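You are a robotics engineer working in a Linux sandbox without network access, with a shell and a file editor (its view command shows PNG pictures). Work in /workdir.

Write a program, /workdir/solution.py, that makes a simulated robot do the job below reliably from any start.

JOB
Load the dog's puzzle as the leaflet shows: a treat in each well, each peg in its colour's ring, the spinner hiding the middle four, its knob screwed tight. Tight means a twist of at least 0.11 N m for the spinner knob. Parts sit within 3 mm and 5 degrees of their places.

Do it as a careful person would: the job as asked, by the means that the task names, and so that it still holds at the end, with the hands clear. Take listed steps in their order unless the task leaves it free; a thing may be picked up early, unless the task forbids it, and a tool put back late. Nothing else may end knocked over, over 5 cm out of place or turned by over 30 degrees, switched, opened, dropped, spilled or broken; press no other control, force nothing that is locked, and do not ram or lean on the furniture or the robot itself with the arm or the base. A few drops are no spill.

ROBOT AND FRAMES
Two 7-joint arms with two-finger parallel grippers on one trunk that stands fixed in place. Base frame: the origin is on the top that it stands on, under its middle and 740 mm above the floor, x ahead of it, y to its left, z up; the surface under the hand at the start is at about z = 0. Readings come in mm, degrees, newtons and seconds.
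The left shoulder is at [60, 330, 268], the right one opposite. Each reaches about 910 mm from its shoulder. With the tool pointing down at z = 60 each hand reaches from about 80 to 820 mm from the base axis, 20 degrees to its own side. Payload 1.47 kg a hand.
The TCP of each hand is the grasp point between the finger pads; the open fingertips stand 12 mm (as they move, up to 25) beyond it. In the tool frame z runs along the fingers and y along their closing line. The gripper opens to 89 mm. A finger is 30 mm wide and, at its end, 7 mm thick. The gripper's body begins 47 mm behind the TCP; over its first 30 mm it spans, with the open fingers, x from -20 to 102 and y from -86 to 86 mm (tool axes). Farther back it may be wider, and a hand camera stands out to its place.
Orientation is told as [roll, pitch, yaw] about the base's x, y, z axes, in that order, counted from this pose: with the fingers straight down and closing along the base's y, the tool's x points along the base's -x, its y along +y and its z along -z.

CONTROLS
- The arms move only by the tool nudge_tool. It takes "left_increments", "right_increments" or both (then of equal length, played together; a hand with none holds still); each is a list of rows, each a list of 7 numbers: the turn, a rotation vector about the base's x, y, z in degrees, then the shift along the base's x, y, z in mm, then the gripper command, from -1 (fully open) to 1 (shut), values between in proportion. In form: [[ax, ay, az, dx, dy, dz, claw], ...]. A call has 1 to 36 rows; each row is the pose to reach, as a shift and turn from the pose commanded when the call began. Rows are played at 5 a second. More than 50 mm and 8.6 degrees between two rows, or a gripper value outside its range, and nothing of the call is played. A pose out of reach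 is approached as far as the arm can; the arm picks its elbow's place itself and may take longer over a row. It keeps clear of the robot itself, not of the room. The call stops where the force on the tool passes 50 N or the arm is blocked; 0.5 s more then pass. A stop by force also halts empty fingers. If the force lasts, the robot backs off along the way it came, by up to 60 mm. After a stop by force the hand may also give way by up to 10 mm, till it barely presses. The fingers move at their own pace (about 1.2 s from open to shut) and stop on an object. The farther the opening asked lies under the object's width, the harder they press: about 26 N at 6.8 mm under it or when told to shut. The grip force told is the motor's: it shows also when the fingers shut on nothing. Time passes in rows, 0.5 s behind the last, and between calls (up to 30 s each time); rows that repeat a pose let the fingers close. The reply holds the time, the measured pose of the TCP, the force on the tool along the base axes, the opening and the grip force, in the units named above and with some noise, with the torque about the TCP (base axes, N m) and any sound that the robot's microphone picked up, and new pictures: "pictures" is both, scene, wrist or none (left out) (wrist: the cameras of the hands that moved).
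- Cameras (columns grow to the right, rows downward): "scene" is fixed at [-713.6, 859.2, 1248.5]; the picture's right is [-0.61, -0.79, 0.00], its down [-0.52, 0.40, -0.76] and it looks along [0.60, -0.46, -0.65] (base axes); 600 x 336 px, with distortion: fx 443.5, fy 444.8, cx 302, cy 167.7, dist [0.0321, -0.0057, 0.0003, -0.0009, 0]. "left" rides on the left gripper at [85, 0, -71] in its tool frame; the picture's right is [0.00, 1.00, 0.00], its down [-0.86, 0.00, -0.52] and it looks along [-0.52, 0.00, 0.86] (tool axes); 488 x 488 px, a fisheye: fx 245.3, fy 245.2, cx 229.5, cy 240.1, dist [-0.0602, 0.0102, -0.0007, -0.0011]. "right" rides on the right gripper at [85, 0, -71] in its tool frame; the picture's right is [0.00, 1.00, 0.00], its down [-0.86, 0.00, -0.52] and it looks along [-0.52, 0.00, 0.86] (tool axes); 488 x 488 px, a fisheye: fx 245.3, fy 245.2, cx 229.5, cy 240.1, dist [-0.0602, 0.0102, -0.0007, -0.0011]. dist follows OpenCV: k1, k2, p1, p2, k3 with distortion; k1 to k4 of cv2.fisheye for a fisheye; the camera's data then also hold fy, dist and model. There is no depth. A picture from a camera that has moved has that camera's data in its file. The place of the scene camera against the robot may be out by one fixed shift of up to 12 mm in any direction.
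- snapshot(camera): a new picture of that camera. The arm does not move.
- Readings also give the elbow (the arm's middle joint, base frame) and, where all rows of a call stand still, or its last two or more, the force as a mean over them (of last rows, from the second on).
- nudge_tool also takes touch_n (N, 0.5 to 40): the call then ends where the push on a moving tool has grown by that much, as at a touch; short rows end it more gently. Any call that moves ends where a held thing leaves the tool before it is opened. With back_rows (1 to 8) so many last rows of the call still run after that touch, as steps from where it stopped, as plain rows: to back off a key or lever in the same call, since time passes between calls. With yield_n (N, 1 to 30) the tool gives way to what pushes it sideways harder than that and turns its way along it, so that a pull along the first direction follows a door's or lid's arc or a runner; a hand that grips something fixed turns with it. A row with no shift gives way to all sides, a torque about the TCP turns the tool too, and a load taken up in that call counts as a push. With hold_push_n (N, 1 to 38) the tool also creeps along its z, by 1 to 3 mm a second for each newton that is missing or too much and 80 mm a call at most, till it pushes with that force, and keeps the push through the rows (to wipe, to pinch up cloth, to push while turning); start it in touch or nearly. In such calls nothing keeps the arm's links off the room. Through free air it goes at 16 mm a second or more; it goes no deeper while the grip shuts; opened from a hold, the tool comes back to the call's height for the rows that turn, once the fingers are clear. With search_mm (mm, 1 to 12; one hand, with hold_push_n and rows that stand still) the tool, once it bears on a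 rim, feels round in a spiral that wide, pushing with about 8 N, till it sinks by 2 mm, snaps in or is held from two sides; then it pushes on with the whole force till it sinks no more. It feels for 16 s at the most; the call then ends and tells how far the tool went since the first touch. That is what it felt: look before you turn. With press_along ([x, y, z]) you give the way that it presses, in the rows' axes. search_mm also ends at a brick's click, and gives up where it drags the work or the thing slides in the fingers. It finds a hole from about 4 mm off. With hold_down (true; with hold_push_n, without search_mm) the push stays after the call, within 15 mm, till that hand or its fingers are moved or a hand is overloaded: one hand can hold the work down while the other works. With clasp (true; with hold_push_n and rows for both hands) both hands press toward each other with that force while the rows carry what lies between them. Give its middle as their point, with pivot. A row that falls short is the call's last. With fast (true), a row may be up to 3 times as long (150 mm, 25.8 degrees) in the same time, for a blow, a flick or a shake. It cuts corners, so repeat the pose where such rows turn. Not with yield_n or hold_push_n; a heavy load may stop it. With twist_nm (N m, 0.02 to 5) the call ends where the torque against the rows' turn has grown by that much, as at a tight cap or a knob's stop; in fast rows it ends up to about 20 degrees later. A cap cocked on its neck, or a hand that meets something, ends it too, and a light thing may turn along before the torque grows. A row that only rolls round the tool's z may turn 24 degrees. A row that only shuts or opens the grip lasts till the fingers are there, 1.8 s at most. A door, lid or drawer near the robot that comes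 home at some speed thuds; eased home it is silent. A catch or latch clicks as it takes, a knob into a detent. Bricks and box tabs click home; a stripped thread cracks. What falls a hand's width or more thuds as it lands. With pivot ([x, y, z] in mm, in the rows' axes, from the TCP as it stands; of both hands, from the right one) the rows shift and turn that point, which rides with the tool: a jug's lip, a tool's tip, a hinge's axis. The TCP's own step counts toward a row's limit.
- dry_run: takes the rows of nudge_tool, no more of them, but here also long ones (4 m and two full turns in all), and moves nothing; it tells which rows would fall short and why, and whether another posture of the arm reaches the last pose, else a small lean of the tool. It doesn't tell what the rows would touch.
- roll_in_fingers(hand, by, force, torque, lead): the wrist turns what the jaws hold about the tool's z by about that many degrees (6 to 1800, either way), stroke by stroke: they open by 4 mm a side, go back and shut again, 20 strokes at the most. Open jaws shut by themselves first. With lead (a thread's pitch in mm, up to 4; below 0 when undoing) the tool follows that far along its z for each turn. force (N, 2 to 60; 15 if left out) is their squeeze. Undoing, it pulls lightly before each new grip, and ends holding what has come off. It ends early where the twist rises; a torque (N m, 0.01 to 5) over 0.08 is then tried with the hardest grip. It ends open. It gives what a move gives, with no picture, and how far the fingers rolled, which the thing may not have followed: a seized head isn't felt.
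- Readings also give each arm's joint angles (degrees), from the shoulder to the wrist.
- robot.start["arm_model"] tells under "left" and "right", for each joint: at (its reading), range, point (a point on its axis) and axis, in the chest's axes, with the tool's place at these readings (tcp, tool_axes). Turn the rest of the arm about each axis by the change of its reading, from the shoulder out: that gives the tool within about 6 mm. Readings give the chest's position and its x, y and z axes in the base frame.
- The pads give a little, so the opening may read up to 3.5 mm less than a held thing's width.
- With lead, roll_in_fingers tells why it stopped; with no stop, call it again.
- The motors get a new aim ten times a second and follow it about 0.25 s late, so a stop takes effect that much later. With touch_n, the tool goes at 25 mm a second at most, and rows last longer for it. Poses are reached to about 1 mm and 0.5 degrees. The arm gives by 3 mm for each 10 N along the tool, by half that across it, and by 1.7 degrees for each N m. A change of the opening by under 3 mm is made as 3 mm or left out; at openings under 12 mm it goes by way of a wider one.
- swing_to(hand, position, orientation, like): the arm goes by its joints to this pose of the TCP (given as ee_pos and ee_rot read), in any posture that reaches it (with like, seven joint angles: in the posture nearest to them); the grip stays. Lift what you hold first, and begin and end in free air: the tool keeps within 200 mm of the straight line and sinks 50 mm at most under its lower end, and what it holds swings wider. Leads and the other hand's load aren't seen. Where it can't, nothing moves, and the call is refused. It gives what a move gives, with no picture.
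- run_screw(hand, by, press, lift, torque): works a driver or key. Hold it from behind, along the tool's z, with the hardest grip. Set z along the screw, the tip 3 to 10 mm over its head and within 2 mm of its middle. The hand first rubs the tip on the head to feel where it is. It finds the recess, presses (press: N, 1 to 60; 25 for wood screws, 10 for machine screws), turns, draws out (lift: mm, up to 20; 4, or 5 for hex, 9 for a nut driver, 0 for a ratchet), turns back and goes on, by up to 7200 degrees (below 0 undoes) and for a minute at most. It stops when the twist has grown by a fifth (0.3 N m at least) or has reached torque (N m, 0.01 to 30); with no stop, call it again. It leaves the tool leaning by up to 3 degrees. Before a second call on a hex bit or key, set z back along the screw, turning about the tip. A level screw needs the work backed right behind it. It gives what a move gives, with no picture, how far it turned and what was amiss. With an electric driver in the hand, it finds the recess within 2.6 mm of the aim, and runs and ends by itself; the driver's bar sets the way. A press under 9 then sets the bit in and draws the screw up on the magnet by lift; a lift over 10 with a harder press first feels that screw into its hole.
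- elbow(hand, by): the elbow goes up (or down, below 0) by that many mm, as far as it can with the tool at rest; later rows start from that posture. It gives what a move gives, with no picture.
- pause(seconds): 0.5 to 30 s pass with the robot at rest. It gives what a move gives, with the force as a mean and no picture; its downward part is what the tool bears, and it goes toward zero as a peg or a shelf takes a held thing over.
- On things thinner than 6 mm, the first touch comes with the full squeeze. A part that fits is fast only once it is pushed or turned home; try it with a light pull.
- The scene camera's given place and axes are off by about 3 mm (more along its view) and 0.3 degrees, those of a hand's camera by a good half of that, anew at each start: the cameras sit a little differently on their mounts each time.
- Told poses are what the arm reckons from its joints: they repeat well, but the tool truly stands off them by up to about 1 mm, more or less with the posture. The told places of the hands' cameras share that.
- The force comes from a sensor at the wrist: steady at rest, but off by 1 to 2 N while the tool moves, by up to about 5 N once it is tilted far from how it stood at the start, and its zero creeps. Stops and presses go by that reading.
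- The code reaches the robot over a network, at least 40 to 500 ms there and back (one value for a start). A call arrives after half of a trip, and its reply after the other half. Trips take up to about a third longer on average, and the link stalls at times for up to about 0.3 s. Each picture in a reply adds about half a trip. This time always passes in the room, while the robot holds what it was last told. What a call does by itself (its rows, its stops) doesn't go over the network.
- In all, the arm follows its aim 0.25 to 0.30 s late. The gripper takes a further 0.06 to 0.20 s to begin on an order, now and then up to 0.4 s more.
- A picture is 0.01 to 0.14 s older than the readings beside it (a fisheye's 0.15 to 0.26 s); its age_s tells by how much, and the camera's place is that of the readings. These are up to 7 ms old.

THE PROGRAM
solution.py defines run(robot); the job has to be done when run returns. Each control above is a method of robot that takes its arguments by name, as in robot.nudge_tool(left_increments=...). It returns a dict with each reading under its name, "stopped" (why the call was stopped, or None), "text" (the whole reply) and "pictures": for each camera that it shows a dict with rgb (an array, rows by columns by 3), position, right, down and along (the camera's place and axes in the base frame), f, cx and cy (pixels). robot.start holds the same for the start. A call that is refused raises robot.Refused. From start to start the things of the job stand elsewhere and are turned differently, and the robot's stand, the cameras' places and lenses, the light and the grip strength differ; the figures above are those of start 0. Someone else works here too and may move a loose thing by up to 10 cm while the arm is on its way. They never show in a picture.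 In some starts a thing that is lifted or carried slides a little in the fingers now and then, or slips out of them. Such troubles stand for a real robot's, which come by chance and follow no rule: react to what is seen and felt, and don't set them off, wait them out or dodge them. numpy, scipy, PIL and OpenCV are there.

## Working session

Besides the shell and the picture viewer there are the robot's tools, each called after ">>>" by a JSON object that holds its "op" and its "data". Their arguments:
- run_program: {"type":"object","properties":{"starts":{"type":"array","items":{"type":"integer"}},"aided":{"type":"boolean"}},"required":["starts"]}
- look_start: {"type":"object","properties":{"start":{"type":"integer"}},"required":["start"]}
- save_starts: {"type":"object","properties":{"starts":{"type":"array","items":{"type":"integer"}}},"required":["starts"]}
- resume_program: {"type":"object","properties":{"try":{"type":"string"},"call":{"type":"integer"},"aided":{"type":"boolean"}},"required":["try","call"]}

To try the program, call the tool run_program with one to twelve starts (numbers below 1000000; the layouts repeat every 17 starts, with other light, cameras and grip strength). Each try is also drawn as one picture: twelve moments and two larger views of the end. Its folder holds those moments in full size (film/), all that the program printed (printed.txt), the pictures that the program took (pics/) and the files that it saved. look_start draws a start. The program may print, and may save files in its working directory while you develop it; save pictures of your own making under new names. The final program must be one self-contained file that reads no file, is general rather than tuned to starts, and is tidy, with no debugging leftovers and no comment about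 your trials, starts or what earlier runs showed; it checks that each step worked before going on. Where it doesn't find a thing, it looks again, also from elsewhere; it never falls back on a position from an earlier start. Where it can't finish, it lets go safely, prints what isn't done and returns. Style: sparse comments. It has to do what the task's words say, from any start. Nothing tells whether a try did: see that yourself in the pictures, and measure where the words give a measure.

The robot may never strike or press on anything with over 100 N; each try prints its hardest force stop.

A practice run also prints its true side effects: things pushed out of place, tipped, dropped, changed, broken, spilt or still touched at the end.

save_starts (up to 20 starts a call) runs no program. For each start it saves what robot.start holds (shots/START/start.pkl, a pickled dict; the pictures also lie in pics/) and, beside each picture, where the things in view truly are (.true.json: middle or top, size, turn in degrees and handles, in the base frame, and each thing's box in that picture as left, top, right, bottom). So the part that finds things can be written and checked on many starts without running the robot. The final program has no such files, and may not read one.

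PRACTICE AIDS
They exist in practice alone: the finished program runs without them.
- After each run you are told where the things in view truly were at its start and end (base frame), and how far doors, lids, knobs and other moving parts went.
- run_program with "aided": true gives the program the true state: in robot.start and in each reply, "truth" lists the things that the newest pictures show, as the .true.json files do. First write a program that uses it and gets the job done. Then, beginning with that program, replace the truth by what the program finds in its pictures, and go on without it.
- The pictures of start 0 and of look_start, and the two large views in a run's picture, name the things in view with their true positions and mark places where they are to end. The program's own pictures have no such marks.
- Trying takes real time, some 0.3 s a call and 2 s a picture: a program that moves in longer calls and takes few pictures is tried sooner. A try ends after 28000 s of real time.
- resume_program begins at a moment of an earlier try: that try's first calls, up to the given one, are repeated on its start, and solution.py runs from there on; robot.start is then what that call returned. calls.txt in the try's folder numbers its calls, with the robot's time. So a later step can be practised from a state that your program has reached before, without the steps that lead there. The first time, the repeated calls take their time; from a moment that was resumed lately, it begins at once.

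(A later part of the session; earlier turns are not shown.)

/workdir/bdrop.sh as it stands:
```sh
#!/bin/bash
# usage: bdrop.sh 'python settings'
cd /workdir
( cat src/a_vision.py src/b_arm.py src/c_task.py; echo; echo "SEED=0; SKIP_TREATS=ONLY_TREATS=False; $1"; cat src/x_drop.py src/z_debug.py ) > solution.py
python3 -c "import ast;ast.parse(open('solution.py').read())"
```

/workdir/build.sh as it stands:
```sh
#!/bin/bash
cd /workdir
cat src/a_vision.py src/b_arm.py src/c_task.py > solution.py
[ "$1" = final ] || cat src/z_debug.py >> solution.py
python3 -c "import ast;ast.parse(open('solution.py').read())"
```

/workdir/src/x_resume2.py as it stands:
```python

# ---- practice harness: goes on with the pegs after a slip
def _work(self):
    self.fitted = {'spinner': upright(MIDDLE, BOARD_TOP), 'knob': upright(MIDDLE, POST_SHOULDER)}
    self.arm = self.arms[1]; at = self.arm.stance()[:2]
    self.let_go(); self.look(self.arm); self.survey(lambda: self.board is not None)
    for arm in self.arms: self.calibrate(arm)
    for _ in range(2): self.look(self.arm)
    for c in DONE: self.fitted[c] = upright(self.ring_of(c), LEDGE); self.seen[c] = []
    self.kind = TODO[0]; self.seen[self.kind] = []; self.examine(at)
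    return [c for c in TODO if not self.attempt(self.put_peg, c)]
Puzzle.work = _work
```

>>> {"op": "run_program", "data": {"starts": [10,1,5,8], "aided": true}}

```text
start 10: the program ran to its end; ended at 855 s after 370 calls; force stops 0; side effects: none; picture: runs/052_start10/film.png
truly, at the start (base frame, mm): dog puzzle board middle [340.0, 35.0, 39.0], turned -90.0 degrees; dog treat middle [289.0, 419.0, 12.0], turned -88.0 degrees; dog treat middle [286.0, 364.0, 12.0], turned -88.0 degrees; dog treat middle [292.0, 307.0, 12.0], turned -88.0 degrees; dog treat middle [290.0, 247.0, 12.0], turned -88.0 degrees; dog treat middle [346.0, 419.0, 12.0], turned -88.0 degrees; dog treat middle [345.0, 364.0, 12.0], turned -88.0 degrees; dog treat middle [349.0, 309.0, 12.0], turned -88.0 degrees; dog treat middle [349.0, 251.0, 12.0], turned -88.0 degrees; puzzle peg middle [133.0, -84.0, 26.0], turned 169.0 degrees; puzzle peg middle [152.0, 0.0, 26.0], turned -46.0 degrees; puzzle peg middle [328.0, -184.0, 26.0], turned -9.0 degrees; puzzle peg middle [507.0, 54.0, 26.0], turned -38.0 degrees; clover spinner middle [510.0, 316.0, 14.0], turned -85.0 degrees; spinner knob middle [511.0, -98.0, 10.0], turned 38.0 degrees; leaflet middle [674.0, -79.0, 133.0], turned -89.0 degrees
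truly, at the end (base frame, mm): dog puzzle board middle [339.0, 35.0, 39.0], turned -90.0 degrees; dog treat middle [289.0, 419.0, 12.0], turned -88.0 degrees; dog treat middle [286.0, 364.0, 12.0], turned -88.0 degrees; dog treat middle [292.0, 307.0, 12.0], turned -88.0 degrees; dog treat middle [290.0, 247.0, 12.0], turned -88.0 degrees; dog treat middle [346.0, 419.0, 12.0], turned -88.0 degrees; dog treat middle [345.0, 364.0, 12.0], turned -88.0 degrees; dog treat middle [349.0, 309.0, 12.0], turned -88.0 degrees; dog treat middle [349.0, 251.0, 12.0], turned -88.0 degrees; puzzle peg middle [391.0, 148.0, 52.0], turned 12.0 degrees; puzzle peg middle [392.0, -77.0, 52.0], turned 56.0 degrees; puzzle peg middle [286.0, 149.0, 52.0], turned -20.0 degrees; puzzle peg middle [287.0, -79.0, 52.0], turned 104.0 degrees; clover spinner middle [339.0, 35.0, 50.0], turned -90.0 degrees; spinner knob middle [339.0, 35.0, 75.0], turned -148.0 degrees; treat tin middle [318.0, 335.0, 5.0], turned -88.0 degrees
#92 HARNESS let blue go, side-table at [433. 252.]
#99 EXAMINED blue stray (array([439.2, 277.7,  19.7]), 104) truth [([440, 278, 20], 104)]
#121 EXAMINED blue stray None truth [([438, 308, 26], 0)]
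#165 HARNESS let green go, side-any at [399. 181.]
#172 EXAMINED green stray None truth [([484, 259, 26], 0)]
#228 HARNESS let yellow go, side-wall at [ 228. -121.]
#235 EXAMINED yellow stray None truth [([133, -84, 26], 0), ([209, -144, 26], 0), ([287, -79, 52], 0)]
#280 HARNESS let red go, side-wall at [452. 112.]
#288 EXAMINED red stray (array([464.4, 137.4,  19.5]), 103) truth [([465, 137, 20], 103), ([286, 149, 52], 0)]
#310 EXAMINED red stray (array([ 363.3, -229.6,   20.1]), 104) truth [([363, -230, 20], 104), ([392, -77, 52],
#343 EXAMINED red stray None truth [([373, -221, 26], 0), ([392, -77, 52], 0), ([287, -79, 52], 0)]
#370 The puzzle is loaded.

start 1: the program ran to its end; ended at 974 s after 421 calls; force stops 0; side effects: none; picture: runs/052_start1/film.png
truly, at the start (base frame, mm): dog puzzle board middle [268.0, -50.0, 39.0], turned -104.0 degrees; dog treat middle [178.0, 405.0, 12.0], turned -88.0 degrees; dog treat middle [176.0, 350.0, 12.0], turned -88.0 degrees; dog treat middle [182.0, 292.0, 12.0], turned -88.0 degrees; dog treat middle [180.0, 232.0, 12.0], turned -88.0 degrees; dog treat middle [236.0, 405.0, 12.0], turned -88.0 degrees; dog treat middle [234.0, 350.0, 12.0], turned -88.0 degrees; dog treat middle [239.0, 295.0, 12.0], turned -88.0 degrees; dog treat middle [239.0, 237.0, 12.0], turned -88.0 degrees; puzzle peg middle [213.0, -304.0, 26.0], turned -113.0 degrees; puzzle peg middle [481.0, 39.0, 26.0], turned -64.0 degrees; puzzle peg middle [482.0, -107.0, 26.0], turned -99.0 degrees; puzzle peg middle [471.0, -217.0, 26.0], turned -150.0 degrees; clover spinner middle [407.0, 369.0, 14.0], turned -166.0 degrees; spinner knob middle [339.0, -306.0, 10.0], turned 97.0 degrees; leaflet middle [634.0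, -15.0, 133.0], turned -90.0 degrees
truly, at the end (base frame, mm): dog puzzle board middle [268.0, -50.0, 39.0], turned -104.0 degrees; dog treat middle [178.0, 405.0, 12.0], turned -88.0 degrees; dog treat middle [176.0, 350.0, 12.0], turned -88.0 degrees; dog treat middle [182.0, 292.0, 12.0], turned -88.0 degrees; dog treat middle [180.0, 232.0, 12.0], turned -88.0 degrees; dog treat middle [236.0, 405.0, 12.0], turned -88.0 degrees; dog treat middle [234.0, 350.0, 12.0], turned -88.0 degrees; dog treat middle [239.0, 295.0, 12.0], turned -88.0 degrees; dog treat middle [239.0, 237.0, 12.0], turned -88.0 degrees; puzzle peg middle [347.0, 47.0, 52.0], turned 108.0 degrees; puzzle peg middle [290.0, -173.0, 52.0], turned 110.0 degrees; puzzle peg middle [246.0, 72.0, 52.0], turned 25.0 degrees; puzzle peg middle [189.0, -146.0, 52.0], turned -136.0 degrees; clover spinner middle [268.0, -50.0, 50.0], turned 165.0 degrees; spinner knob middle [268.0, -50.0, 75.0], turned 151.0 degrees; treat tin middle [208.0, 320.0, 5.0], turned -88.0 degrees
#91 HARNESS let blue go, side-table at [156. 136.]
#101 EXAMINED blue stray (array([131.8, 137.7,  19.9]), 103) truth [([132, 137, 20], 103)]
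#125 EXAMINED blue stray None truth [([306, 177, 26], 0)]
#173 HARNESS let green go, side-any at [303.  75.]
#180 EXAMINED green stray (array([324.1,  77.3,  55.2]), 104) truth [([481, 39, 26], 0), ([325, 78, 56], 104)]
#203 EXAMINED green stray None truth [([481, 39, 26], 0), ([358, 158, 26], 0)]
#246 HARNESS let yellow go, side-wall at [405.  36.]
#253 EXAMINED yellow stray (array([450.3,  17.5,  19.2]), 102) truth [([451, 18, 19], 102), ([246, 72, 52], 0)
#276 EXAMINED yellow stray None truth [([441, -41, 26], 0)]
#322 HARNESS let red go, side-wall at [411.  59.]
#331 EXAMINED red stray (array([400.4,  88.7,  19.5]), 103) truth [([401, 89, 19], 103), ([246, 72, 52], 0)]
#353 EXAMINED red stray (array([403.8, 232.4,  19.6]), 105) truth [([404, 233, 19], 104), ([246, 72, 52], 0)]
#376 EXAMINED red stray (array([398.7, 293.4,  19.6]), 105) truth [([399, 294, 19], 104)]
#394 EXAMINED red stray None truth [([398, 306, 26], 0)]
#421 The puzzle is loaded.

start 5: the program ran to its end; ended at 889 s after 401 calls; force stops 0; side effects: none; picture: runs/052_start5/film.png
truly, at the start (base frame, mm): dog puzzle board middle [331.0, 81.0, 39.0], turned -5.0 degrees; dog treat middle [216.0, 467.0, 12.0], turned -77.0 degrees; dog treat middle [225.0, 412.0, 12.0], turned -77.0 degrees; dog treat middle [241.0, 356.0, 12.0], turned -77.0 degrees; dog treat middle [251.0, 298.0, 12.0], turned -77.0 degrees; dog treat middle [273.0, 478.0, 12.0], turned -77.0 degrees; dog treat middle [282.0, 423.0, 12.0], turned -77.0 degrees; dog treat middle [297.0, 370.0, 12.0], turned -77.0 degrees; dog treat middle [308.0, 313.0, 12.0], turned -77.0 degrees; puzzle peg middle [399.0, -355.0, 26.0], turned 53.0 degrees; puzzle peg middle [425.0, -123.0, 26.0], turned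 133.0 degrees; puzzle peg middle [338.0, -100.0, 26.0], turned -146.0 degrees; puzzle peg middle [313.0, -298.0, 26.0], turned -120.0 degrees; clover spinner middle [472.0, 392.0, 14.0], turned 132.0 degrees; spinner knob middle [527.0, -155.0, 10.0], turned 127.0 degrees; treat tin middle [262.0, 389.0, 5.0], turned -77.0 degrees
truly, at the end (base frame, mm): dog puzzle board middle [331.0, 81.0, 39.0], turned -5.0 degrees; dog treat middle [216.0, 467.0, 12.0], turned -77.0 degrees; dog treat middle [225.0, 412.0, 12.0], turned -77.0 degrees; dog treat middle [241.0, 356.0, 12.0], turned -77.0 degrees; dog treat middle [251.0, 298.0, 12.0], turned -77.0 degrees; dog treat middle [273.0, 478.0, 12.0], turned -77.0 degrees; dog treat middle [282.0, 423.0, 12.0], turned -77.0 degrees; dog treat middle [297.0, 370.0, 12.0], turned -77.0 degrees; dog treat middle [308.0, 313.0, 12.0], turned -77.0 degrees; puzzle peg middle [223.0, 142.0, 52.0], turned -48.0 degrees; puzzle peg middle [448.0, 124.0, 52.0], turned -74.0 degrees; puzzle peg middle [215.0, 39.0, 52.0], turned -78.0 degrees; puzzle peg middle [440.0, 20.0, 52.0], turned 169.0 degrees; clover spinner middle [331.0, 82.0, 50.0], turned 85.0 degrees; spinner knob middle [331.0, 81.0, 75.0], turned -71.0 degrees; treat tin middle [262.0, 389.0, 5.0], turned -77.0 degrees
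#107 HARNESS let blue go, side-table at [250. -73.]
#114 EXAMINED blue stray (array([275.7, -90.6,  19.6]), 104) truth [([425, -123, 26], 0), ([338, -98, 26], 0),
#141 EXAMINED blue stray (array([ 224. , -129.7,   19.9]), 104) truth [([338, -98, 26], 0), ([224, -130, 20], 
#166 EXAMINED blue stray None truth [([425, -123, 26], 0), ([338, -98, 26], 0), ([240, -137, 26], 0)]
#213 HARNESS let green go, side-any at [156.  43.]
#220 EXAMINED green stray None truth [([143, 44, 26], 0)]
#265 HARNESS let yellow go, side-wall at [378. -35.]
#272 EXAMINED yellow stray (array([396.2, -66.4,  19.6]), 103) truth [([396, -67, 20], 103), ([215, 39, 52], 0
#295 EXAMINED yellow stray None truth [([398, -99, 26], 0), ([440, 20, 52], 0)]
#338 HARNESS let red go, side-wall at [213. 204.]
#348 EXAMINED red stray (array([251.5, 216.9,  19.5]), 103) truth [([251, 217, 19], 102), ([448, 124, 52], 0),
#371 EXAMINED red stray None truth [([280, -85, 26], 0), ([215, 39, 52], 0), ([440, 20, 52], 0)]
#401 The puzzle is loaded.

start 8: the program ran to its end; ended at 746 s after 373 calls; force stops 0; side effects: none; picture: runs/052_start8/film.png
truly, at the start (base frame, mm): dog puzzle board middle [352.0, 10.0, 39.0], turned -170.0 degrees; dog treat middle [301.0, 478.0, 12.0], turned -123.0 degrees; dog treat middle [268.0, 434.0, 12.0], turned -123.0 degrees; dog treat middle [239.0, 384.0, 12.0], turned -123.0 degrees; dog treat middle [204.0, 336.0, 12.0], turned -123.0 degrees; dog treat middle [348.0, 445.0, 12.0], turned -123.0 degrees; dog treat middle [316.0, 401.0, 12.0], turned -123.0 degrees; dog treat middle [288.0, 353.0, 12.0], turned -123.0 degrees; dog treat middle [254.0, 306.0, 12.0], turned -123.0 degrees; puzzle peg middle [361.0, -342.0, 26.0], turned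 -42.0 degrees; puzzle peg middle [239.0, -167.0, 26.0], turned -55.0 degrees; puzzle peg middle [308.0, -250.0, 26.0], turned 14.0 degrees; puzzle peg middle [381.0, -211.0, 26.0], turned -72.0 degrees; clover spinner middle [495.0, 304.0, 14.0], turned 6.0 degrees; spinner knob middle [168.0, -225.0, 10.0], turned 66.0 degrees; treat tin middle [277.0, 392.0, 5.0], turned -123.0 degrees
truly, at the end (base frame, mm): dog puzzle board middle [352.0, 10.0, 39.0], turned -170.0 degrees; dog treat middle [301.0, 478.0, 12.0], turned -123.0 degrees; dog treat middle [268.0, 434.0, 12.0], turned -123.0 degrees; dog treat middle [239.0, 384.0, 12.0], turned -123.0 degrees; dog treat middle [204.0, 336.0, 12.0], turned -123.0 degrees; dog treat middle [348.0, 445.0, 12.0], turned -123.0 degrees; dog treat middle [316.0, 401.0, 12.0], turned -123.0 degrees; dog treat middle [288.0, 353.0, 12.0], turned -123.0 degrees; dog treat middle [254.0, 306.0, 12.0], turned -123.0 degrees; puzzle peg middle [473.0, -22.0, 52.0], turned 110.0 degrees; puzzle peg middle [250.0, -60.0, 52.0], turned 179.0 degrees; puzzle peg middle [455.0, 82.0, 52.0], turned 20.0 degrees; puzzle peg middle [233.0, 41.0, 52.0], turned -60.0 degrees; clover spinner middle [353.0, 10.0, 50.0], turned 10.0 degrees; spinner knob middle [352.0, 10.0, 75.0], turned -110.0 degrees; treat tin middle [277.0, 392.0, 5.0], turned -123.0 degrees
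#94 HARNESS let blue go, side-table at [457. 189.]
#101 EXAMINED blue stray (array([457.9, 215.5,  18.5]), 103) truth [([457, 215, 20], 104)]
#123 EXAMINED blue stray None truth [([439, 234, 26], 0)]
#175 HARNESS let green go, side-any at [ 320. -112.]
#183 EXAMINED green stray (array([ 336.3, -129.1,   18. ]), 104) truth [([361, -342, 26], 0), ([239, -167, 26]
#205 EXAMINED green stray None truth [([361, -342, 26], 0), ([239, -167, 26], 0), ([358, -156, 26], 0)]
#249 HARNESS let yellow go, side-wall at [271. 112.]
#256 EXAMINED yellow stray (array([262.3, 138. ,  18.5]), 104) truth [([263, 137, 19], 104), ([455, 82, 52], 0
#275 EXAMINED yellow stray None truth [([272, 120, 26], 0), ([455, 82, 52], 0), ([233, 41, 52], 0)]
#317 HARNESS let red go, side-wall at [468. -84.]
#324 EXAMINED red stray (array([ 482.3, -105. ,   18.6]), 103) truth [([482, -106, 20], 104), ([455, 82, 52], 
#346 EXAMINED red stray None truth [([436, -133, 26], 0), ([250, -60, 52], 0)]
#373 The puzzle is loaded.
```

```bash
cd /workdir; ./build.sh; cat src/x_resume2.py >> solution.py; echo "DONE=['blue','green']; TODO=['yellow','red']" >> solution.py
```

```text
(no output)
```

>>> {"op": "resume_program", "data": {"try": "044_start208", "call": 308}}

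```text
start 208: the program ran to its end; ended at 811 s after 122 calls; force stops 0; side effects: none; picture: runs/053_start208/film.png
truly, at the start (base frame, mm): dog puzzle board middle [337.0, -26.0, 39.0], turned 171.0 degrees; dog treat middle [256.0, 381.0, 12.0], turned -84.0 degrees; dog treat middle [258.0, 326.0, 12.0], turned -84.0 degrees; dog treat middle [267.0, 268.0, 12.0], turned -84.0 degrees; dog treat middle [270.0, 209.0, 12.0], turned -84.0 degrees; dog treat middle [314.0, 385.0, 12.0], turned -84.0 degrees; dog treat middle [316.0, 330.0, 12.0], turned -84.0 degrees; dog treat middle [325.0, 275.0, 12.0], turned -84.0 degrees; dog treat middle [328.0, 217.0, 12.0], turned -84.0 degrees; puzzle peg middle [544.0, -378.0, 26.0], turned -70.0 degrees; puzzle peg middle [323.0, -206.0, 26.0], turned 96.0 degrees; puzzle peg middle [211.0, -295.0, 26.0], turned 80.0 degrees; puzzle peg middle [451.0, -285.0, 26.0], turned -73.0 degrees; clover spinner middle [495.0, 288.0, 14.0], turned -132.0 degrees; spinner knob middle [321.0, -405.0, 10.0], turned 19.0 degrees; treat tin middle [292.0, 298.0, 5.0], turned -84.0 degrees
truly, at the end (base frame, mm): dog puzzle board middle [336.0, -26.0, 39.0], turned 170.0 degrees; dog treat middle [219.0, -58.0, 16.0], turned -34.0 degrees; dog treat middle [439.0, -96.0, 16.0], turned -106.0 degrees; puzzle peg middle [439.0, -95.0, 52.0], turned 98.0 degrees; puzzle peg middle [216.0, -58.0, 52.0], turned -62.0 degrees; puzzle peg middle [457.0, 7.0, 52.0], turned -118.0 degrees; puzzle peg middle [233.0, 44.0, 52.0], turned 122.0 degrees; clover spinner middle [336.0, -26.0, 50.0], turned 170.0 degrees; spinner knob middle [336.0, -26.0, 75.0], turned 75.0 degrees; treat tin middle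 [292.0, 298.0, 5.0], turned -84.0 degrees; dog lead middle [695.0, 426.0, 11.0], turned -75.0 degrees
#122 The puzzle is loaded.
```

```bash
cd /workdir; grep -v 'fit refine' runs/053_start208/log.txt | grep 'grip<pick\|stray\|dry' | cut -c1-170; ./bdrop.sh "SEED=11; PLAN=[('treat','side-wall'),('treat','none'),('treat','side-wall'),('treat','none'),('treat','side-table'),('treat','none'),('treat','side-wall'),('treat','none'),('spinner','drop-table'),('spinner','none'),('knob','side-wall'),('knob','none'),('treat','drop-any'),('treat','none'),('treat','side-wall'),('treat','none'),('treat','none'),('treat','none'),('peg','drop-any'),('peg','none'),('peg','drop-wall')]"
```

```text
   stray yellow from [ 160.08 -267.09   17.  ] mid [ 160.23 -273.72   17.61] lean 103 low -2.1 m0.90
#37 t673.5 r grip<pick<fetch<bring<put_on  p[177.9, -261.3, 52.3] r[-0.1, -29.9, 178.4] F[1.7, 1.3, 1.9] T0.0 w19.5/28.5 J3=25.1 
   stray yellow from [ 324.51 -281.48   18.  ] mid [ 326.08 -287.7    18.66] lean 104 low -0.9 m0.98
#59 t714.2 r grip<pick<fetch<bring<put_on  p[332.4, -309.3, 30.8] r[-0.2, -30.0, 106.8] F[1.4, 0.7, -0.2] T0.13 w29.6/27.9 J3=17.2 
#82 t750.0 r grip<pick<fetch<bring<put_on  p[342.8, -293.6, 51.6] r[0.0, -0.1, -42.6] F[0.7, -0.3, 0.1] T0.01 w29.6/27.8 J3=-32.1 
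#105 t783.9 r grip<pick<fetch<bring<put_on  p[545.0, -377.7, 51.7] r[-0.2, 0.0, 134.1] F[0.5, -0.2, -0.1] T0.0 w29.6/27.8 J3=2.1 
#108 dry right hand would fall short: row 27, 28, 29, 30 (row 27: joint 7 at its end (1 is at the shoulder); short by 1.0 mm and 27.0 degrees; another posture of the arm 
```

>>> {"op": "run_program", "data": {"starts": [2,6,9], "aided": true}}

```text
start 2: the program ran to its end; ended at 398 s after 198 calls; force stops 0; side effects: none; picture: runs/054_start2/film.png
truly, at the start (base frame, mm): dog puzzle board middle [234.0, -97.0, 39.0], turned 15.0 degrees; dog treat middle [202.0, 306.0, 12.0], turned -82.0 degrees; dog treat middle [205.0, 251.0, 12.0], turned -82.0 degrees; dog treat middle [217.0, 194.0, 12.0], turned -82.0 degrees; dog treat middle [221.0, 135.0, 12.0], turned -82.0 degrees; dog treat middle [259.0, 312.0, 12.0], turned -82.0 degrees; dog treat middle [263.0, 257.0, 12.0], turned -82.0 degrees; dog treat middle [273.0, 203.0, 12.0], turned -82.0 degrees; dog treat middle [279.0, 145.0, 12.0], turned -82.0 degrees; puzzle peg middle [533.0, -415.0, 26.0], turned 173.0 degrees; puzzle peg middle [267.0, -352.0, 26.0], turned -4.0 degrees; puzzle peg middle [450.0, -321.0, 26.0], turned 91.0 degrees; puzzle peg middle [487.0, -192.0, 26.0], turned -50.0 degrees; clover spinner middle [464.0, 210.0, 14.0], turned -131.0 degrees; spinner knob middle [199.0, -305.0, 10.0], turned 91.0 degrees; leaflet middle [686.0, -109.0, 133.0], turned -89.0 degrees
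truly, at the end (base frame, mm): dog puzzle board middle [236.0, -99.0, 39.0], turned 14.0 degrees; dog treat middle [202.0, 306.0, 12.0], turned -82.0 degrees; dog treat middle [205.0, 251.0, 12.0], turned -82.0 degrees; dog treat middle [217.0, 194.0, 12.0], turned -82.0 degrees; dog treat middle [397.0, -21.0, 12.0], turned 148.0 degrees; dog treat middle [259.0, 312.0, 12.0], turned -82.0 degrees; dog treat middle [263.0, 257.0, 12.0], turned -82.0 degrees; dog treat middle [273.0, 203.0, 12.0], turned -82.0 degrees; dog treat middle [213.0, -138.0, 16.0], turned 47.0 degrees; puzzle peg middle [533.0, -415.0, 26.0], turned 173.0 degrees; puzzle peg middle [267.0, -352.0, 26.0], turned -4.0 degrees; puzzle peg middle [450.0, -321.0, 26.0], turned 91.0 degrees; puzzle peg middle [487.0, -192.0, 26.0], turned -50.0 degrees; clover spinner middle [464.0, 210.0, 14.0], turned -131.0 degrees; spinner knob middle [199.0, -305.0, 10.0], turned 91.0 degrees; treat tin middle [240.0, 225.0, 5.0], turned -82.0 degrees
#30 HARNESS let treat go, side-wall at [202.  10.]
#37 EXAMINED treat stray (array([194. ,  11.1,   7.8]), 0) truth [([194, 11, 8], 0)]
#76 HARNESS let treat go, side-wall at [396. -27.]
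#83 EXAMINED treat stray (array([397. , -20.6,  12.7]), 87) truth [([397, -21, 12], 90)]
#90 the fingers met something
#98 EXAMINED treat stray (array([397.3, -20. ,  13.1]), 82) truth [([397, -21, 12], 90)]
#107 the fingers met something
#123 EXAMINED treat stray (array([397.3, -20.4,  13.1]), 80) truth [([397, -21, 12], 90)]
#133 the fingers met something
#141 EXAMINED treat stray (array([397.3, -21. ,  12.7]), 87) truth [([397, -21, 12], 90)]
#148 the fingers met something
#156 EXAMINED treat stray (array([397.2, -20.4,  12.3]), 84) truth [([397, -21, 12], 90)]
#166 the fingers met something
#174 EXAMINED treat stray (array([397.1, -20.4,  12.7]), 85) truth [([397, -21, 12], 90)]
#181 the fingers met something
#189 EXAMINED treat stray (array([396.8, -20.8,  12.7]), 90) truth [([397, -21, 12], 90)]
#195 not where it was
#198 Not done: a treat in a middle well, a treat in a middle well, a treat in a middle well, the spinner, the

start 6: the program ran to its end; ended at 276 s after 141 calls; force stops 0; side effects: none; picture: runs/054_start6/film.png
truly, at the start (base frame, mm): dog puzzle board middle [269.0, 19.0, 39.0], turned 80.0 degrees; dog treat middle [251.0, 483.0, 12.0], turned -105.0 degrees; dog treat middle [233.0, 430.0, 12.0], turned -105.0 degrees; dog treat middle [222.0, 374.0, 12.0], turned -105.0 degrees; dog treat middle [204.0, 317.0, 12.0], turned -105.0 degrees; dog treat middle [306.0, 466.0, 12.0], turned -105.0 degrees; dog treat middle [289.0, 414.0, 12.0], turned -105.0 degrees; dog treat middle [278.0, 360.0, 12.0], turned -105.0 degrees; dog treat middle [261.0, 304.0, 12.0], turned -105.0 degrees; puzzle peg middle [319.0, -372.0, 26.0], turned 144.0 degrees; puzzle peg middle [529.0, -209.0, 26.0], turned 116.0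 degrees; puzzle peg middle [365.0, -229.0, 26.0], turned 111.0 degrees; puzzle peg middle [465.0, -79.0, 26.0], turned 95.0 degrees; clover spinner middle [468.0, 369.0, 14.0], turned 69.0 degrees; spinner knob middle [389.0, -316.0, 10.0], turned -171.0 degrees; treat tin middle [256.0, 393.0, 5.0], turned -105.0 degrees
truly, at the end (base frame, mm): dog puzzle board middle [268.0, 19.0, 39.0], turned 80.0 degrees; dog treat middle [251.0, 483.0, 12.0], turned -105.0 degrees; dog treat middle [233.0, 430.0, 12.0], turned -105.0 degrees; dog treat middle [222.0, 374.0, 12.0], turned -105.0 degrees; dog treat middle [204.0, 317.0, 12.0], turned -105.0 degrees; dog treat middle [466.0, 186.0, 12.0], turned 146.0 degrees; dog treat middle [289.0, 414.0, 12.0], turned -105.0 degrees; dog treat middle [278.0, 360.0, 12.0], turned -105.0 degrees; dog treat middle [261.0, 304.0, 12.0], turned -105.0 degrees; puzzle peg middle [319.0, -372.0, 26.0], turned 144.0 degrees; puzzle peg middle [529.0, -209.0, 26.0], turned 116.0 degrees; puzzle peg middle [365.0, -229.0, 26.0], turned 111.0 degrees; puzzle peg middle [465.0, -79.0, 26.0], turned 95.0 degrees; clover spinner middle [468.0, 369.0, 14.0], turned 69.0 degrees; spinner knob middle [389.0, -316.0, 10.0], turned -171.0 degrees; treat tin middle [256.0, 393.0, 5.0], turned -105.0 degrees
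#28 HARNESS let treat go, side-wall at [377. 175.]
#36 EXAMINED treat stray (array([380.9, 178.2,  13. ]), 89) truth [([380, 179, 12], 90)]
#45 the fingers met something
#53 EXAMINED treat stray (array([380.4, 177.3,  14.4]), 80) truth [([380, 179, 12], 90)]
#59 not where it was
#67 EXAMINED treat stray (array([381.3, 178.1,  12.3]), 89) truth [([380, 179, 12], 90)]
#74 the fingers met something
#82 EXAMINED treat stray (array([381. , 177.8,  12.7]), 87) truth [([380, 179, 12], 90)]
#89 the fingers met something
#97 EXAMINED treat stray (array([380.5, 177.1,  14.1]), 78) truth [([380, 179, 12], 90)]
#105 the fingers met something
#113 EXAMINED treat stray (array([381.3, 178.3,  12.5]), 88) truth [([380, 179, 12], 90)]
#120 the fingers met something
#128 EXAMINED treat stray (array([381.1, 177.9,  12.3]), 88) truth [([380, 179, 12], 90)]
#138 not where it was
#141 Not done: a treat in a middle well, a treat in a middle well, a treat in a middle well, a treat in a midd

start 9: the program ran to its end; ended at 1953 s after 1091 calls; force stops 0; side effects: none; picture: runs/054_start9/film.png
truly, at the start (base frame, mm): dog puzzle board middle [333.0, -16.0, 39.0], turned -95.0 degrees; dog treat middle [317.0, 446.0, 12.0], turned -115.0 degrees; dog treat middle [290.0, 397.0, 12.0], turned -115.0 degrees; dog treat middle [270.0, 343.0, 12.0], turned -115.0 degrees; dog treat middle [241.0, 291.0, 12.0], turned -115.0 degrees; dog treat middle [369.0, 420.0, 12.0], turned -115.0 degrees; dog treat middle [343.0, 371.0, 12.0], turned -115.0 degrees; dog treat middle [322.0, 320.0, 12.0], turned -115.0 degrees; dog treat middle [295.0, 268.0, 12.0], turned -115.0 degrees; puzzle peg middle [422.0, -257.0, 26.0], turned -172.0 degrees; puzzle peg middle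 [252.0, -238.0, 26.0], turned 44.0 degrees; puzzle peg middle [320.0, -406.0, 26.0], turned -54.0 degrees; puzzle peg middle [504.0, -160.0, 26.0], turned -132.0 degrees; clover spinner middle [536.0, 376.0, 14.0], turned 177.0 degrees; spinner knob middle [528.0, -296.0, 10.0], turned 5.0 degrees; treat tin middle [306.0, 357.0, 5.0], turned -115.0 degrees
truly, at the end (base frame, mm): dog puzzle board middle [331.0, -16.0, 39.0], turned -95.0 degrees; dog treat middle [296.0, -45.0, 16.0], turned 34.0 degrees; dog treat middle [291.0, 397.0, 12.0], turned -115.0 degrees; dog treat middle [270.0, 343.0, 12.0], turned -115.0 degrees; dog treat middle [241.0, 291.0, 12.0], turned -115.0 degrees; dog treat middle [361.0, -51.0, 16.0], turned -98.0 degrees; dog treat middle [439.0, -34.0, 12.0], turned -21.0 degrees; puzzle peg middle [422.0, -257.0, 26.0], turned -172.0 degrees; puzzle peg middle [252.0, -238.0, 26.0], turned 44.0 degrees; puzzle peg middle [320.0, -406.0, 26.0], turned -54.0 degrees; puzzle peg middle [504.0, -160.0, 26.0], turned -132.0 degrees; clover spinner middle [331.0, -15.0, 50.0], turned 85.0 degrees; spinner knob middle [440.0, -359.0, 10.0], turned 123.0 degrees; treat tin middle [306.0, 357.0, 5.0], turned -115.0 degrees; dog lead middle [695.0, 476.0, 11.0], turned -75.0 degrees; can of pet food middle [705.0, -555.0, 55.0], turned -115.0 degrees
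#15 not where it was
#23 EXAMINED treat stray None truth []
#42 HARNESS let treat go, side-wall at [458. 104.]
#49 EXAMINED treat stray (array([453. , 117.5,   7.7]), 0) truth [([453, 117, 8], 0)]
#97 HARNESS let treat go, side-wall at [444. -20.]
#104 EXAMINED treat stray (array([442.3, -20. ,  13.5]), 56) truth [([442, -20, 14], 58)]
#111 the fingers met something
#119 EXAMINED treat stray (array([442.3, -20.2,  13.4]), 57) truth [([442, -20, 14], 58)]
#126 the fingers met something
#134 EXAMINED treat stray (array([442.6, -20.1,  13.2]), 57) truth [([442, -20, 14], 58)]
#141 the fingers met something
#149 EXAMINED treat stray (array([442.3, -20.2,  13.5]), 56) truth [([442, -20, 14], 58)]
#157 the fingers met something
#165 EXAMINED treat stray (array([442.5, -20. ,  13.6]), 58) truth [([442, -20, 14], 58)]
#172 the fingers met something
#180 EXAMINED treat stray (array([442.5, -20.1,  13.2]), 56) truth [([442, -20, 14], 58)]
#190 the fingers met something
#206 EXAMINED treat stray None truth [([442, -20, 14], 58)]
#257 HARNESS let treat go, side-table at [170.  -2.]
#264 EXAMINED treat stray (array([154.9, -10.3,   7.7]), 0) truth [([155, -11, 8], 0)]
#304 HARNESS let treat go, side-wall at [448.   2.]
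#311 EXAMINED treat stray (array([453. ,   8.1,   8.1]), 0) truth [([440, -27, 12], 90), ([453, 8, 8], 0)]
#319 the fingers met something
#327 EXAMINED treat stray (array([453.8,   8.1,   8. ]), 0) truth [([439, -34, 12], 90), ([453, 8, 8], 0)]
#367 HARNESS let spinner go, drop-table at [ 155. -219.]
#375 EXAMINED spinner stray None truth [([156, -218, 14], 0)]
#474 no good grip
#481 EXAMINED knob stray None truth [([440, -379, 10], 0)]
#561 no good grip
#568 EXAMINED knob stray None truth [([440, -379, 10], 0)]
#650 no good grip
#657 EXAMINED knob stray None truth [([441, -380, 10], 0)]
#737 no good grip
#744 EXAMINED knob stray None truth [([439, -381, 10], 0)]
#826 no good grip
#833 EXAMINED knob stray None truth [([440, -381, 10], 0)]
#914 no good grip
#921 EXAMINED knob stray None truth [([441, -381, 10], 0)]
#1001 no good grip
#1008 EXAMINED knob stray None truth [([440, -361, 10], 0)]
#1090 no good grip
#1091 Not done: the knob, the turn of the spinner, a treat in a corner well, a treat in a corner well, a treat
```

```bash
cd /workdir; grep -v 'fit refine' runs/054_start9/log.txt | awk '/^#39[0-9]/{f=1} f{print} /^#43[0-9]/{exit}' | grep -v 'see_held knob.*m0.[0-5]\|move<pick\|rise<' | cut -c1-175 | head -40; echo; grep -v 'fit refine' runs/054_start2/log.txt | awk '/^#8[3-9]/{f=1} f{print} /^#10[8-9]/{exit}' | grep -v 'look_round\|rise<' | cut -c1-175
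```

```text
#391 t754.1 r lower<insert<put_on {'touch_n': 4} p[336.5, -13.4, 73.4] r[0.0, -18.2, -162.4] F[-0.4, -0.2, 0.3] T0.01 w29.7/27.7 J3=1.6 stopped in row 35 (right hand): the for
#392 t755.8 r grip<let_go<put_on  p[336.6, -13.3, 73.4] r[0.0, -18.2, -162.4] F[-0.2, -0.2, 0.4] T0.01 w42.8/0.0 J3=1.5 
   fit measure spinner [332.03 -14.82  35.82] yaw -94.6 lean 0.0 d[ 0.05  0.69 -0.18] m0.91
   fit measure spinner [332.03 -14.81  35.82] yaw -94.6 lean 0.0 d[ 0.04  0.7  -0.18] m0.90
   fit measure spinner [331.94 -15.43  36.25] yaw -71.8 lean 0.0 d[-0.04  0.08  0.25] m0.07
   fit measure spinner [331.99 -15.51  36.  ] yaw -49.9 lean 0.0 d[0. 0. 0.] m0.00
   fit measure spinner [332.05 -15.52  34.15] yaw -29.6 lean 0.0 d[ 0.07 -0.01 -1.85] m0.06
   fit measure spinner [332.03 -14.82  35.81] yaw -4.6 lean 0.0 d[ 0.04  0.69 -0.19] m0.90
#396 t762.9 r travel<approach<hover_over<pick<fetch  p[526.6, -306.8, 145.4] r[0.0, -29.9, 74.8] F[-0.1, -0.2, 0.3] T0.02 w56.0/0.0 J3=-23.2 
   fit pick knob [ 528.93 -295.21    0.  ] yaw 2.0 lean 0.0 d[0.15 0.86 0.  ] m0.92
#401 t769.2 r pick<fetch<bring<put_knob {'touch_n': 5} p[526.2, -304.2, 30.2] r[0.0, -29.9, 69.7] F[-0.2, -0.2, 0.4] T0.01 w45.9/0.1 J3=-20.4 
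#402 t771.1 r grip<pick<fetch<bring<put_knob  p[526.1, -304.4, 30.3] r[0.0, -29.9, 69.6] F[-0.3, -0.3, 0.6] T0.01 w31.6/28.1 J3=-20.5 
   fit see_held knob [ 529.68 -294.75    0.  ] yaw 1.5 lean 0.0 d[0.69 0.01 0.  ] m0.80
#406 t775.5 r travel<approach<set_down<fetch<bring  p[441.4, -350.2, 144.9] r[0.0, -30.1, 98.2] F[-0.1, 0.0, 0.1] T0.02 w31.6/27.8 J3=-28.9 
   fit see_held knob [ 439.91 -339.91  114.77] yaw 31.0 lean 0.2 d[-0.   -0.    0.14] m0.84
   fit see_held knob [ 440.1  -341.4   115.37] yaw 30.0 lean 0.2 d[-1.5   0.03  0.6 ] m0.79
#408 t781.8 r move<set_down<fetch<bring<put_knob {'touch_n': 3} p[441.5, -350.0, 29.9] r[0.0, -30.2, 98.2] F[-0.3, -0.1, 0.6] T0.01 w31.6/27.4 J3=-25.1 stopped in row 24 (righ
#409 t783.5 r grip<let_go<set_down<fetch<bring  p[441.5, -350.0, 29.9] r[0.0, -30.2, 98.2] F[-0.3, -0.1, 0.3] T0.0 w45.1/0.0 J3=-25.1 
#412 t787.3 r travel<approach<hover_over<pick<fetch  p[441.9, -349.8, 144.7] r[-0.3, -29.7, 98.8] F[-0.1, -0.1, 0.3] T0.01 w56.0/0.0 J3=-27.6 
   fit pick knob [ 439.89 -340.6    -0.  ] yaw -11.6 lean 0.0 d[-0.14  0.6  -0.  ] m0.81
#417 t793.5 r pick<fetch<bring<put_knob {'touch_n': 5} p[442.2, -350.6, 30.9] r[0.1, -29.9, 101.2] F[-0.3, 0.2, 0.5] T0.01 w45.9/0.2 J3=-24.1 
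#418 t795.5 r grip<pick<fetch<bring<put_knob  p[441.8, -350.6, 31.0] r[0.1, -29.9, 100.8] F[-0.2, 0.0, 0.8] T0.01 w31.6/28.5 J3=-24.1 
#422 t799.2 r travel<approach<set_down<fetch<bring  p[441.1, -370.2, 144.4] r[-0.3, -30.0, 95.9] F[0.0, 0.0, 0.4] T0.03 w31.6/28.0 J3=-28.2 
   fit see_held knob [ 439.97 -359.94  113.57] yaw -15.3 lean 0.4 d[-0.    0.09  0.15] m0.86
   fit see_held knob [ 440.08 -361.1   114.04] yaw -15.2 lean 0.4 d[-1.17  0.    0.47] m0.86
#424 t805.5 r move<set_down<fetch<bring<put_knob {'touch_n': 3} p[440.9, -370.0, 31.0] r[0.2, -29.8, 95.2] F[-0.2, -0.3, 0.8] T0.01 w31.6/27.8 J3=-27.3 stopped in row 24 (righ
#425 t806.8 r grip<let_go<set_down<fetch<bring  p[440.9, -370.0, 30.9] r[0.2, -29.8, 95.2] F[-0.2, -0.1, 0.5] T0.01 w45.1/0.1 J3=-27.3 
#428 t810.3 r travel<approach<hover_over<pick<fetch  p[441.6, -369.6, 144.5] r[-0.3, -30.0, 97.2] F[-0.2, -0.1, 0.3] T0.01 w56.0/0.2 J3=-30.0 

#85 t164.4 l travel<approach<hover_over<pick<fetch  p[401.6, -13.9, 144.7] r[0.1, -30.1, -121.2] F[0.8, 0.9, 0.2] T-0.02 w49.9/0.0 J3=-0.5 
#87 t166.3 l move<pick<fetch<bring<put_treat  p[401.6, -13.3, 90.0] r[0.0, -30.1, -121.2] F[0.7, 1.1, 0.8] T0.0 w49.9/0.1 J3=-4.8 
#88 t168.1 l move<pick<fetch<bring<put_treat {'touch_n': 6} p[401.1, -13.5, 66.1] r[0.1, -30.0, -121.2] F[0.7, 0.9, 0.5] T-0.02 w49.9/0.1 J3=-3.9 
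   fit pick treat [393.21 -26.92  12.38] yaw 130.2 lean 87.4 d[ 0.35  0.55 -0.  ] m0.98
#90 t170.7 l pick<fetch<bring<put_treat {'touch_n': 5} p[402.2, -13.0, 55.9] r[0.0, -30.0, -121.2] F[1.5, 1.0, 0.5] T-0.03 w40.1/0.0 J3=-3.5 stopped in row 9 (left hand): the 
Retrying: the fingers met something
#91 t172.4 l grip<let_go<recover  p[402.0, -12.6, 56.4] r[0.0, -30.1, -121.1] F[1.5, 0.2, 2.3] T-0.01 w54.0/0.0 J3=-3.6 
   stray treat from [338.   -17.68  46.  ] none
   stray treat from [397.33 -21.51  10.  ] mid [397.32 -19.95  13.07] lean 98 low -0.5 m0.88
   stray treat from [ 282.67 -116.84   46.  ] none
   stray treat from [ 354.   -112.17   46.  ] mid [ 351.87 -112.56   40.72] lean 105 low 26.8 m0.46
   stray treat from [ 394.67 -133.51   46.  ] none
   stray treat from [322.   -28.84  46.  ] mid [323.8  -27.59  42.44] lean 61 low 28.2 m0.33
   stray treat from [ 225.   -130.68   46.  ] mid [ 234.43 -132.37   50.39] lean 84 low 36.8 m0.54
   stray treat from [347.   -29.68  46.  ] mid [342.99 -27.09  41.32] lean 89 low 28.3 m0.32
   stray treat from [354.    16.84  46.  ] none
   stray treat from [ 260.   -123.68   46.  ] none
Retrying: EXAMINED treat stray (array([397.3, -20. ,  13.1]), 82) truth [([397, -21, 12], 90)]
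#99 t196.4 l travel<park<use<approach<hover_over  p[319.2, 450.1, 259.5] r[-0.3, 0.0, 44.9] F[-0.4, 0.0, 0.1] T-0.01 w49.9/0.1 J3=-19.8 
#100 dry right hand would fall short: row 18, 19, 20, 21, 27, 28, 29, 30 (row 18: joint 2, 7 at its end (1 is at the shoulder); short by 3.0 mm and 41.0 degrees; another postu
#102 t200.7 r travel<approach<hover_over<pick<fetch  p[401.5, -12.8, 145.4] r[0.1, -30.1, -121.6] F[-0.5, 0.0, 0.3] T0.06 w49.9/0.1 J3=-12.3 
#104 t202.5 r move<pick<fetch<bring<put_treat  p[401.1, -12.6, 89.9] r[0.0, -30.1, -121.5] F[-0.5, 0.0, 0.0] T0.06 w49.9/0.0 J3=-11.3 
#105 t204.2 r move<pick<fetch<bring<put_treat {'touch_n': 6} p[401.7, -12.6, 67.0] r[0.0, -30.0, -121.5] F[-0.7, -0.4, 0.2] T0.05 w49.9/0.1 J3=-10.9 
   fit pick treat [393.24 -27.76  12.  ] yaw 102.1 lean 82.3 d[ 0.07 -1.06 -0.  ] m0.55
#107 t207.0 r pick<fetch<bring<put_treat {'touch_n': 5} p[402.8, -13.2, 55.0] r[0.0, -30.0, -121.6] F[1.3, 0.1, 0.7] T0.03 w39.6/0.2 J3=-10.6 stopped in row 9 (right hand): th
Retrying: the fingers met something
#108 t208.4 r grip<let_go<recover  p[401.8, -13.8, 55.9] r[0.1, -30.0, -121.6] F[1.4, 0.1, 0.5] T0.01 w52.8/0.1 J3=-10.6 
```

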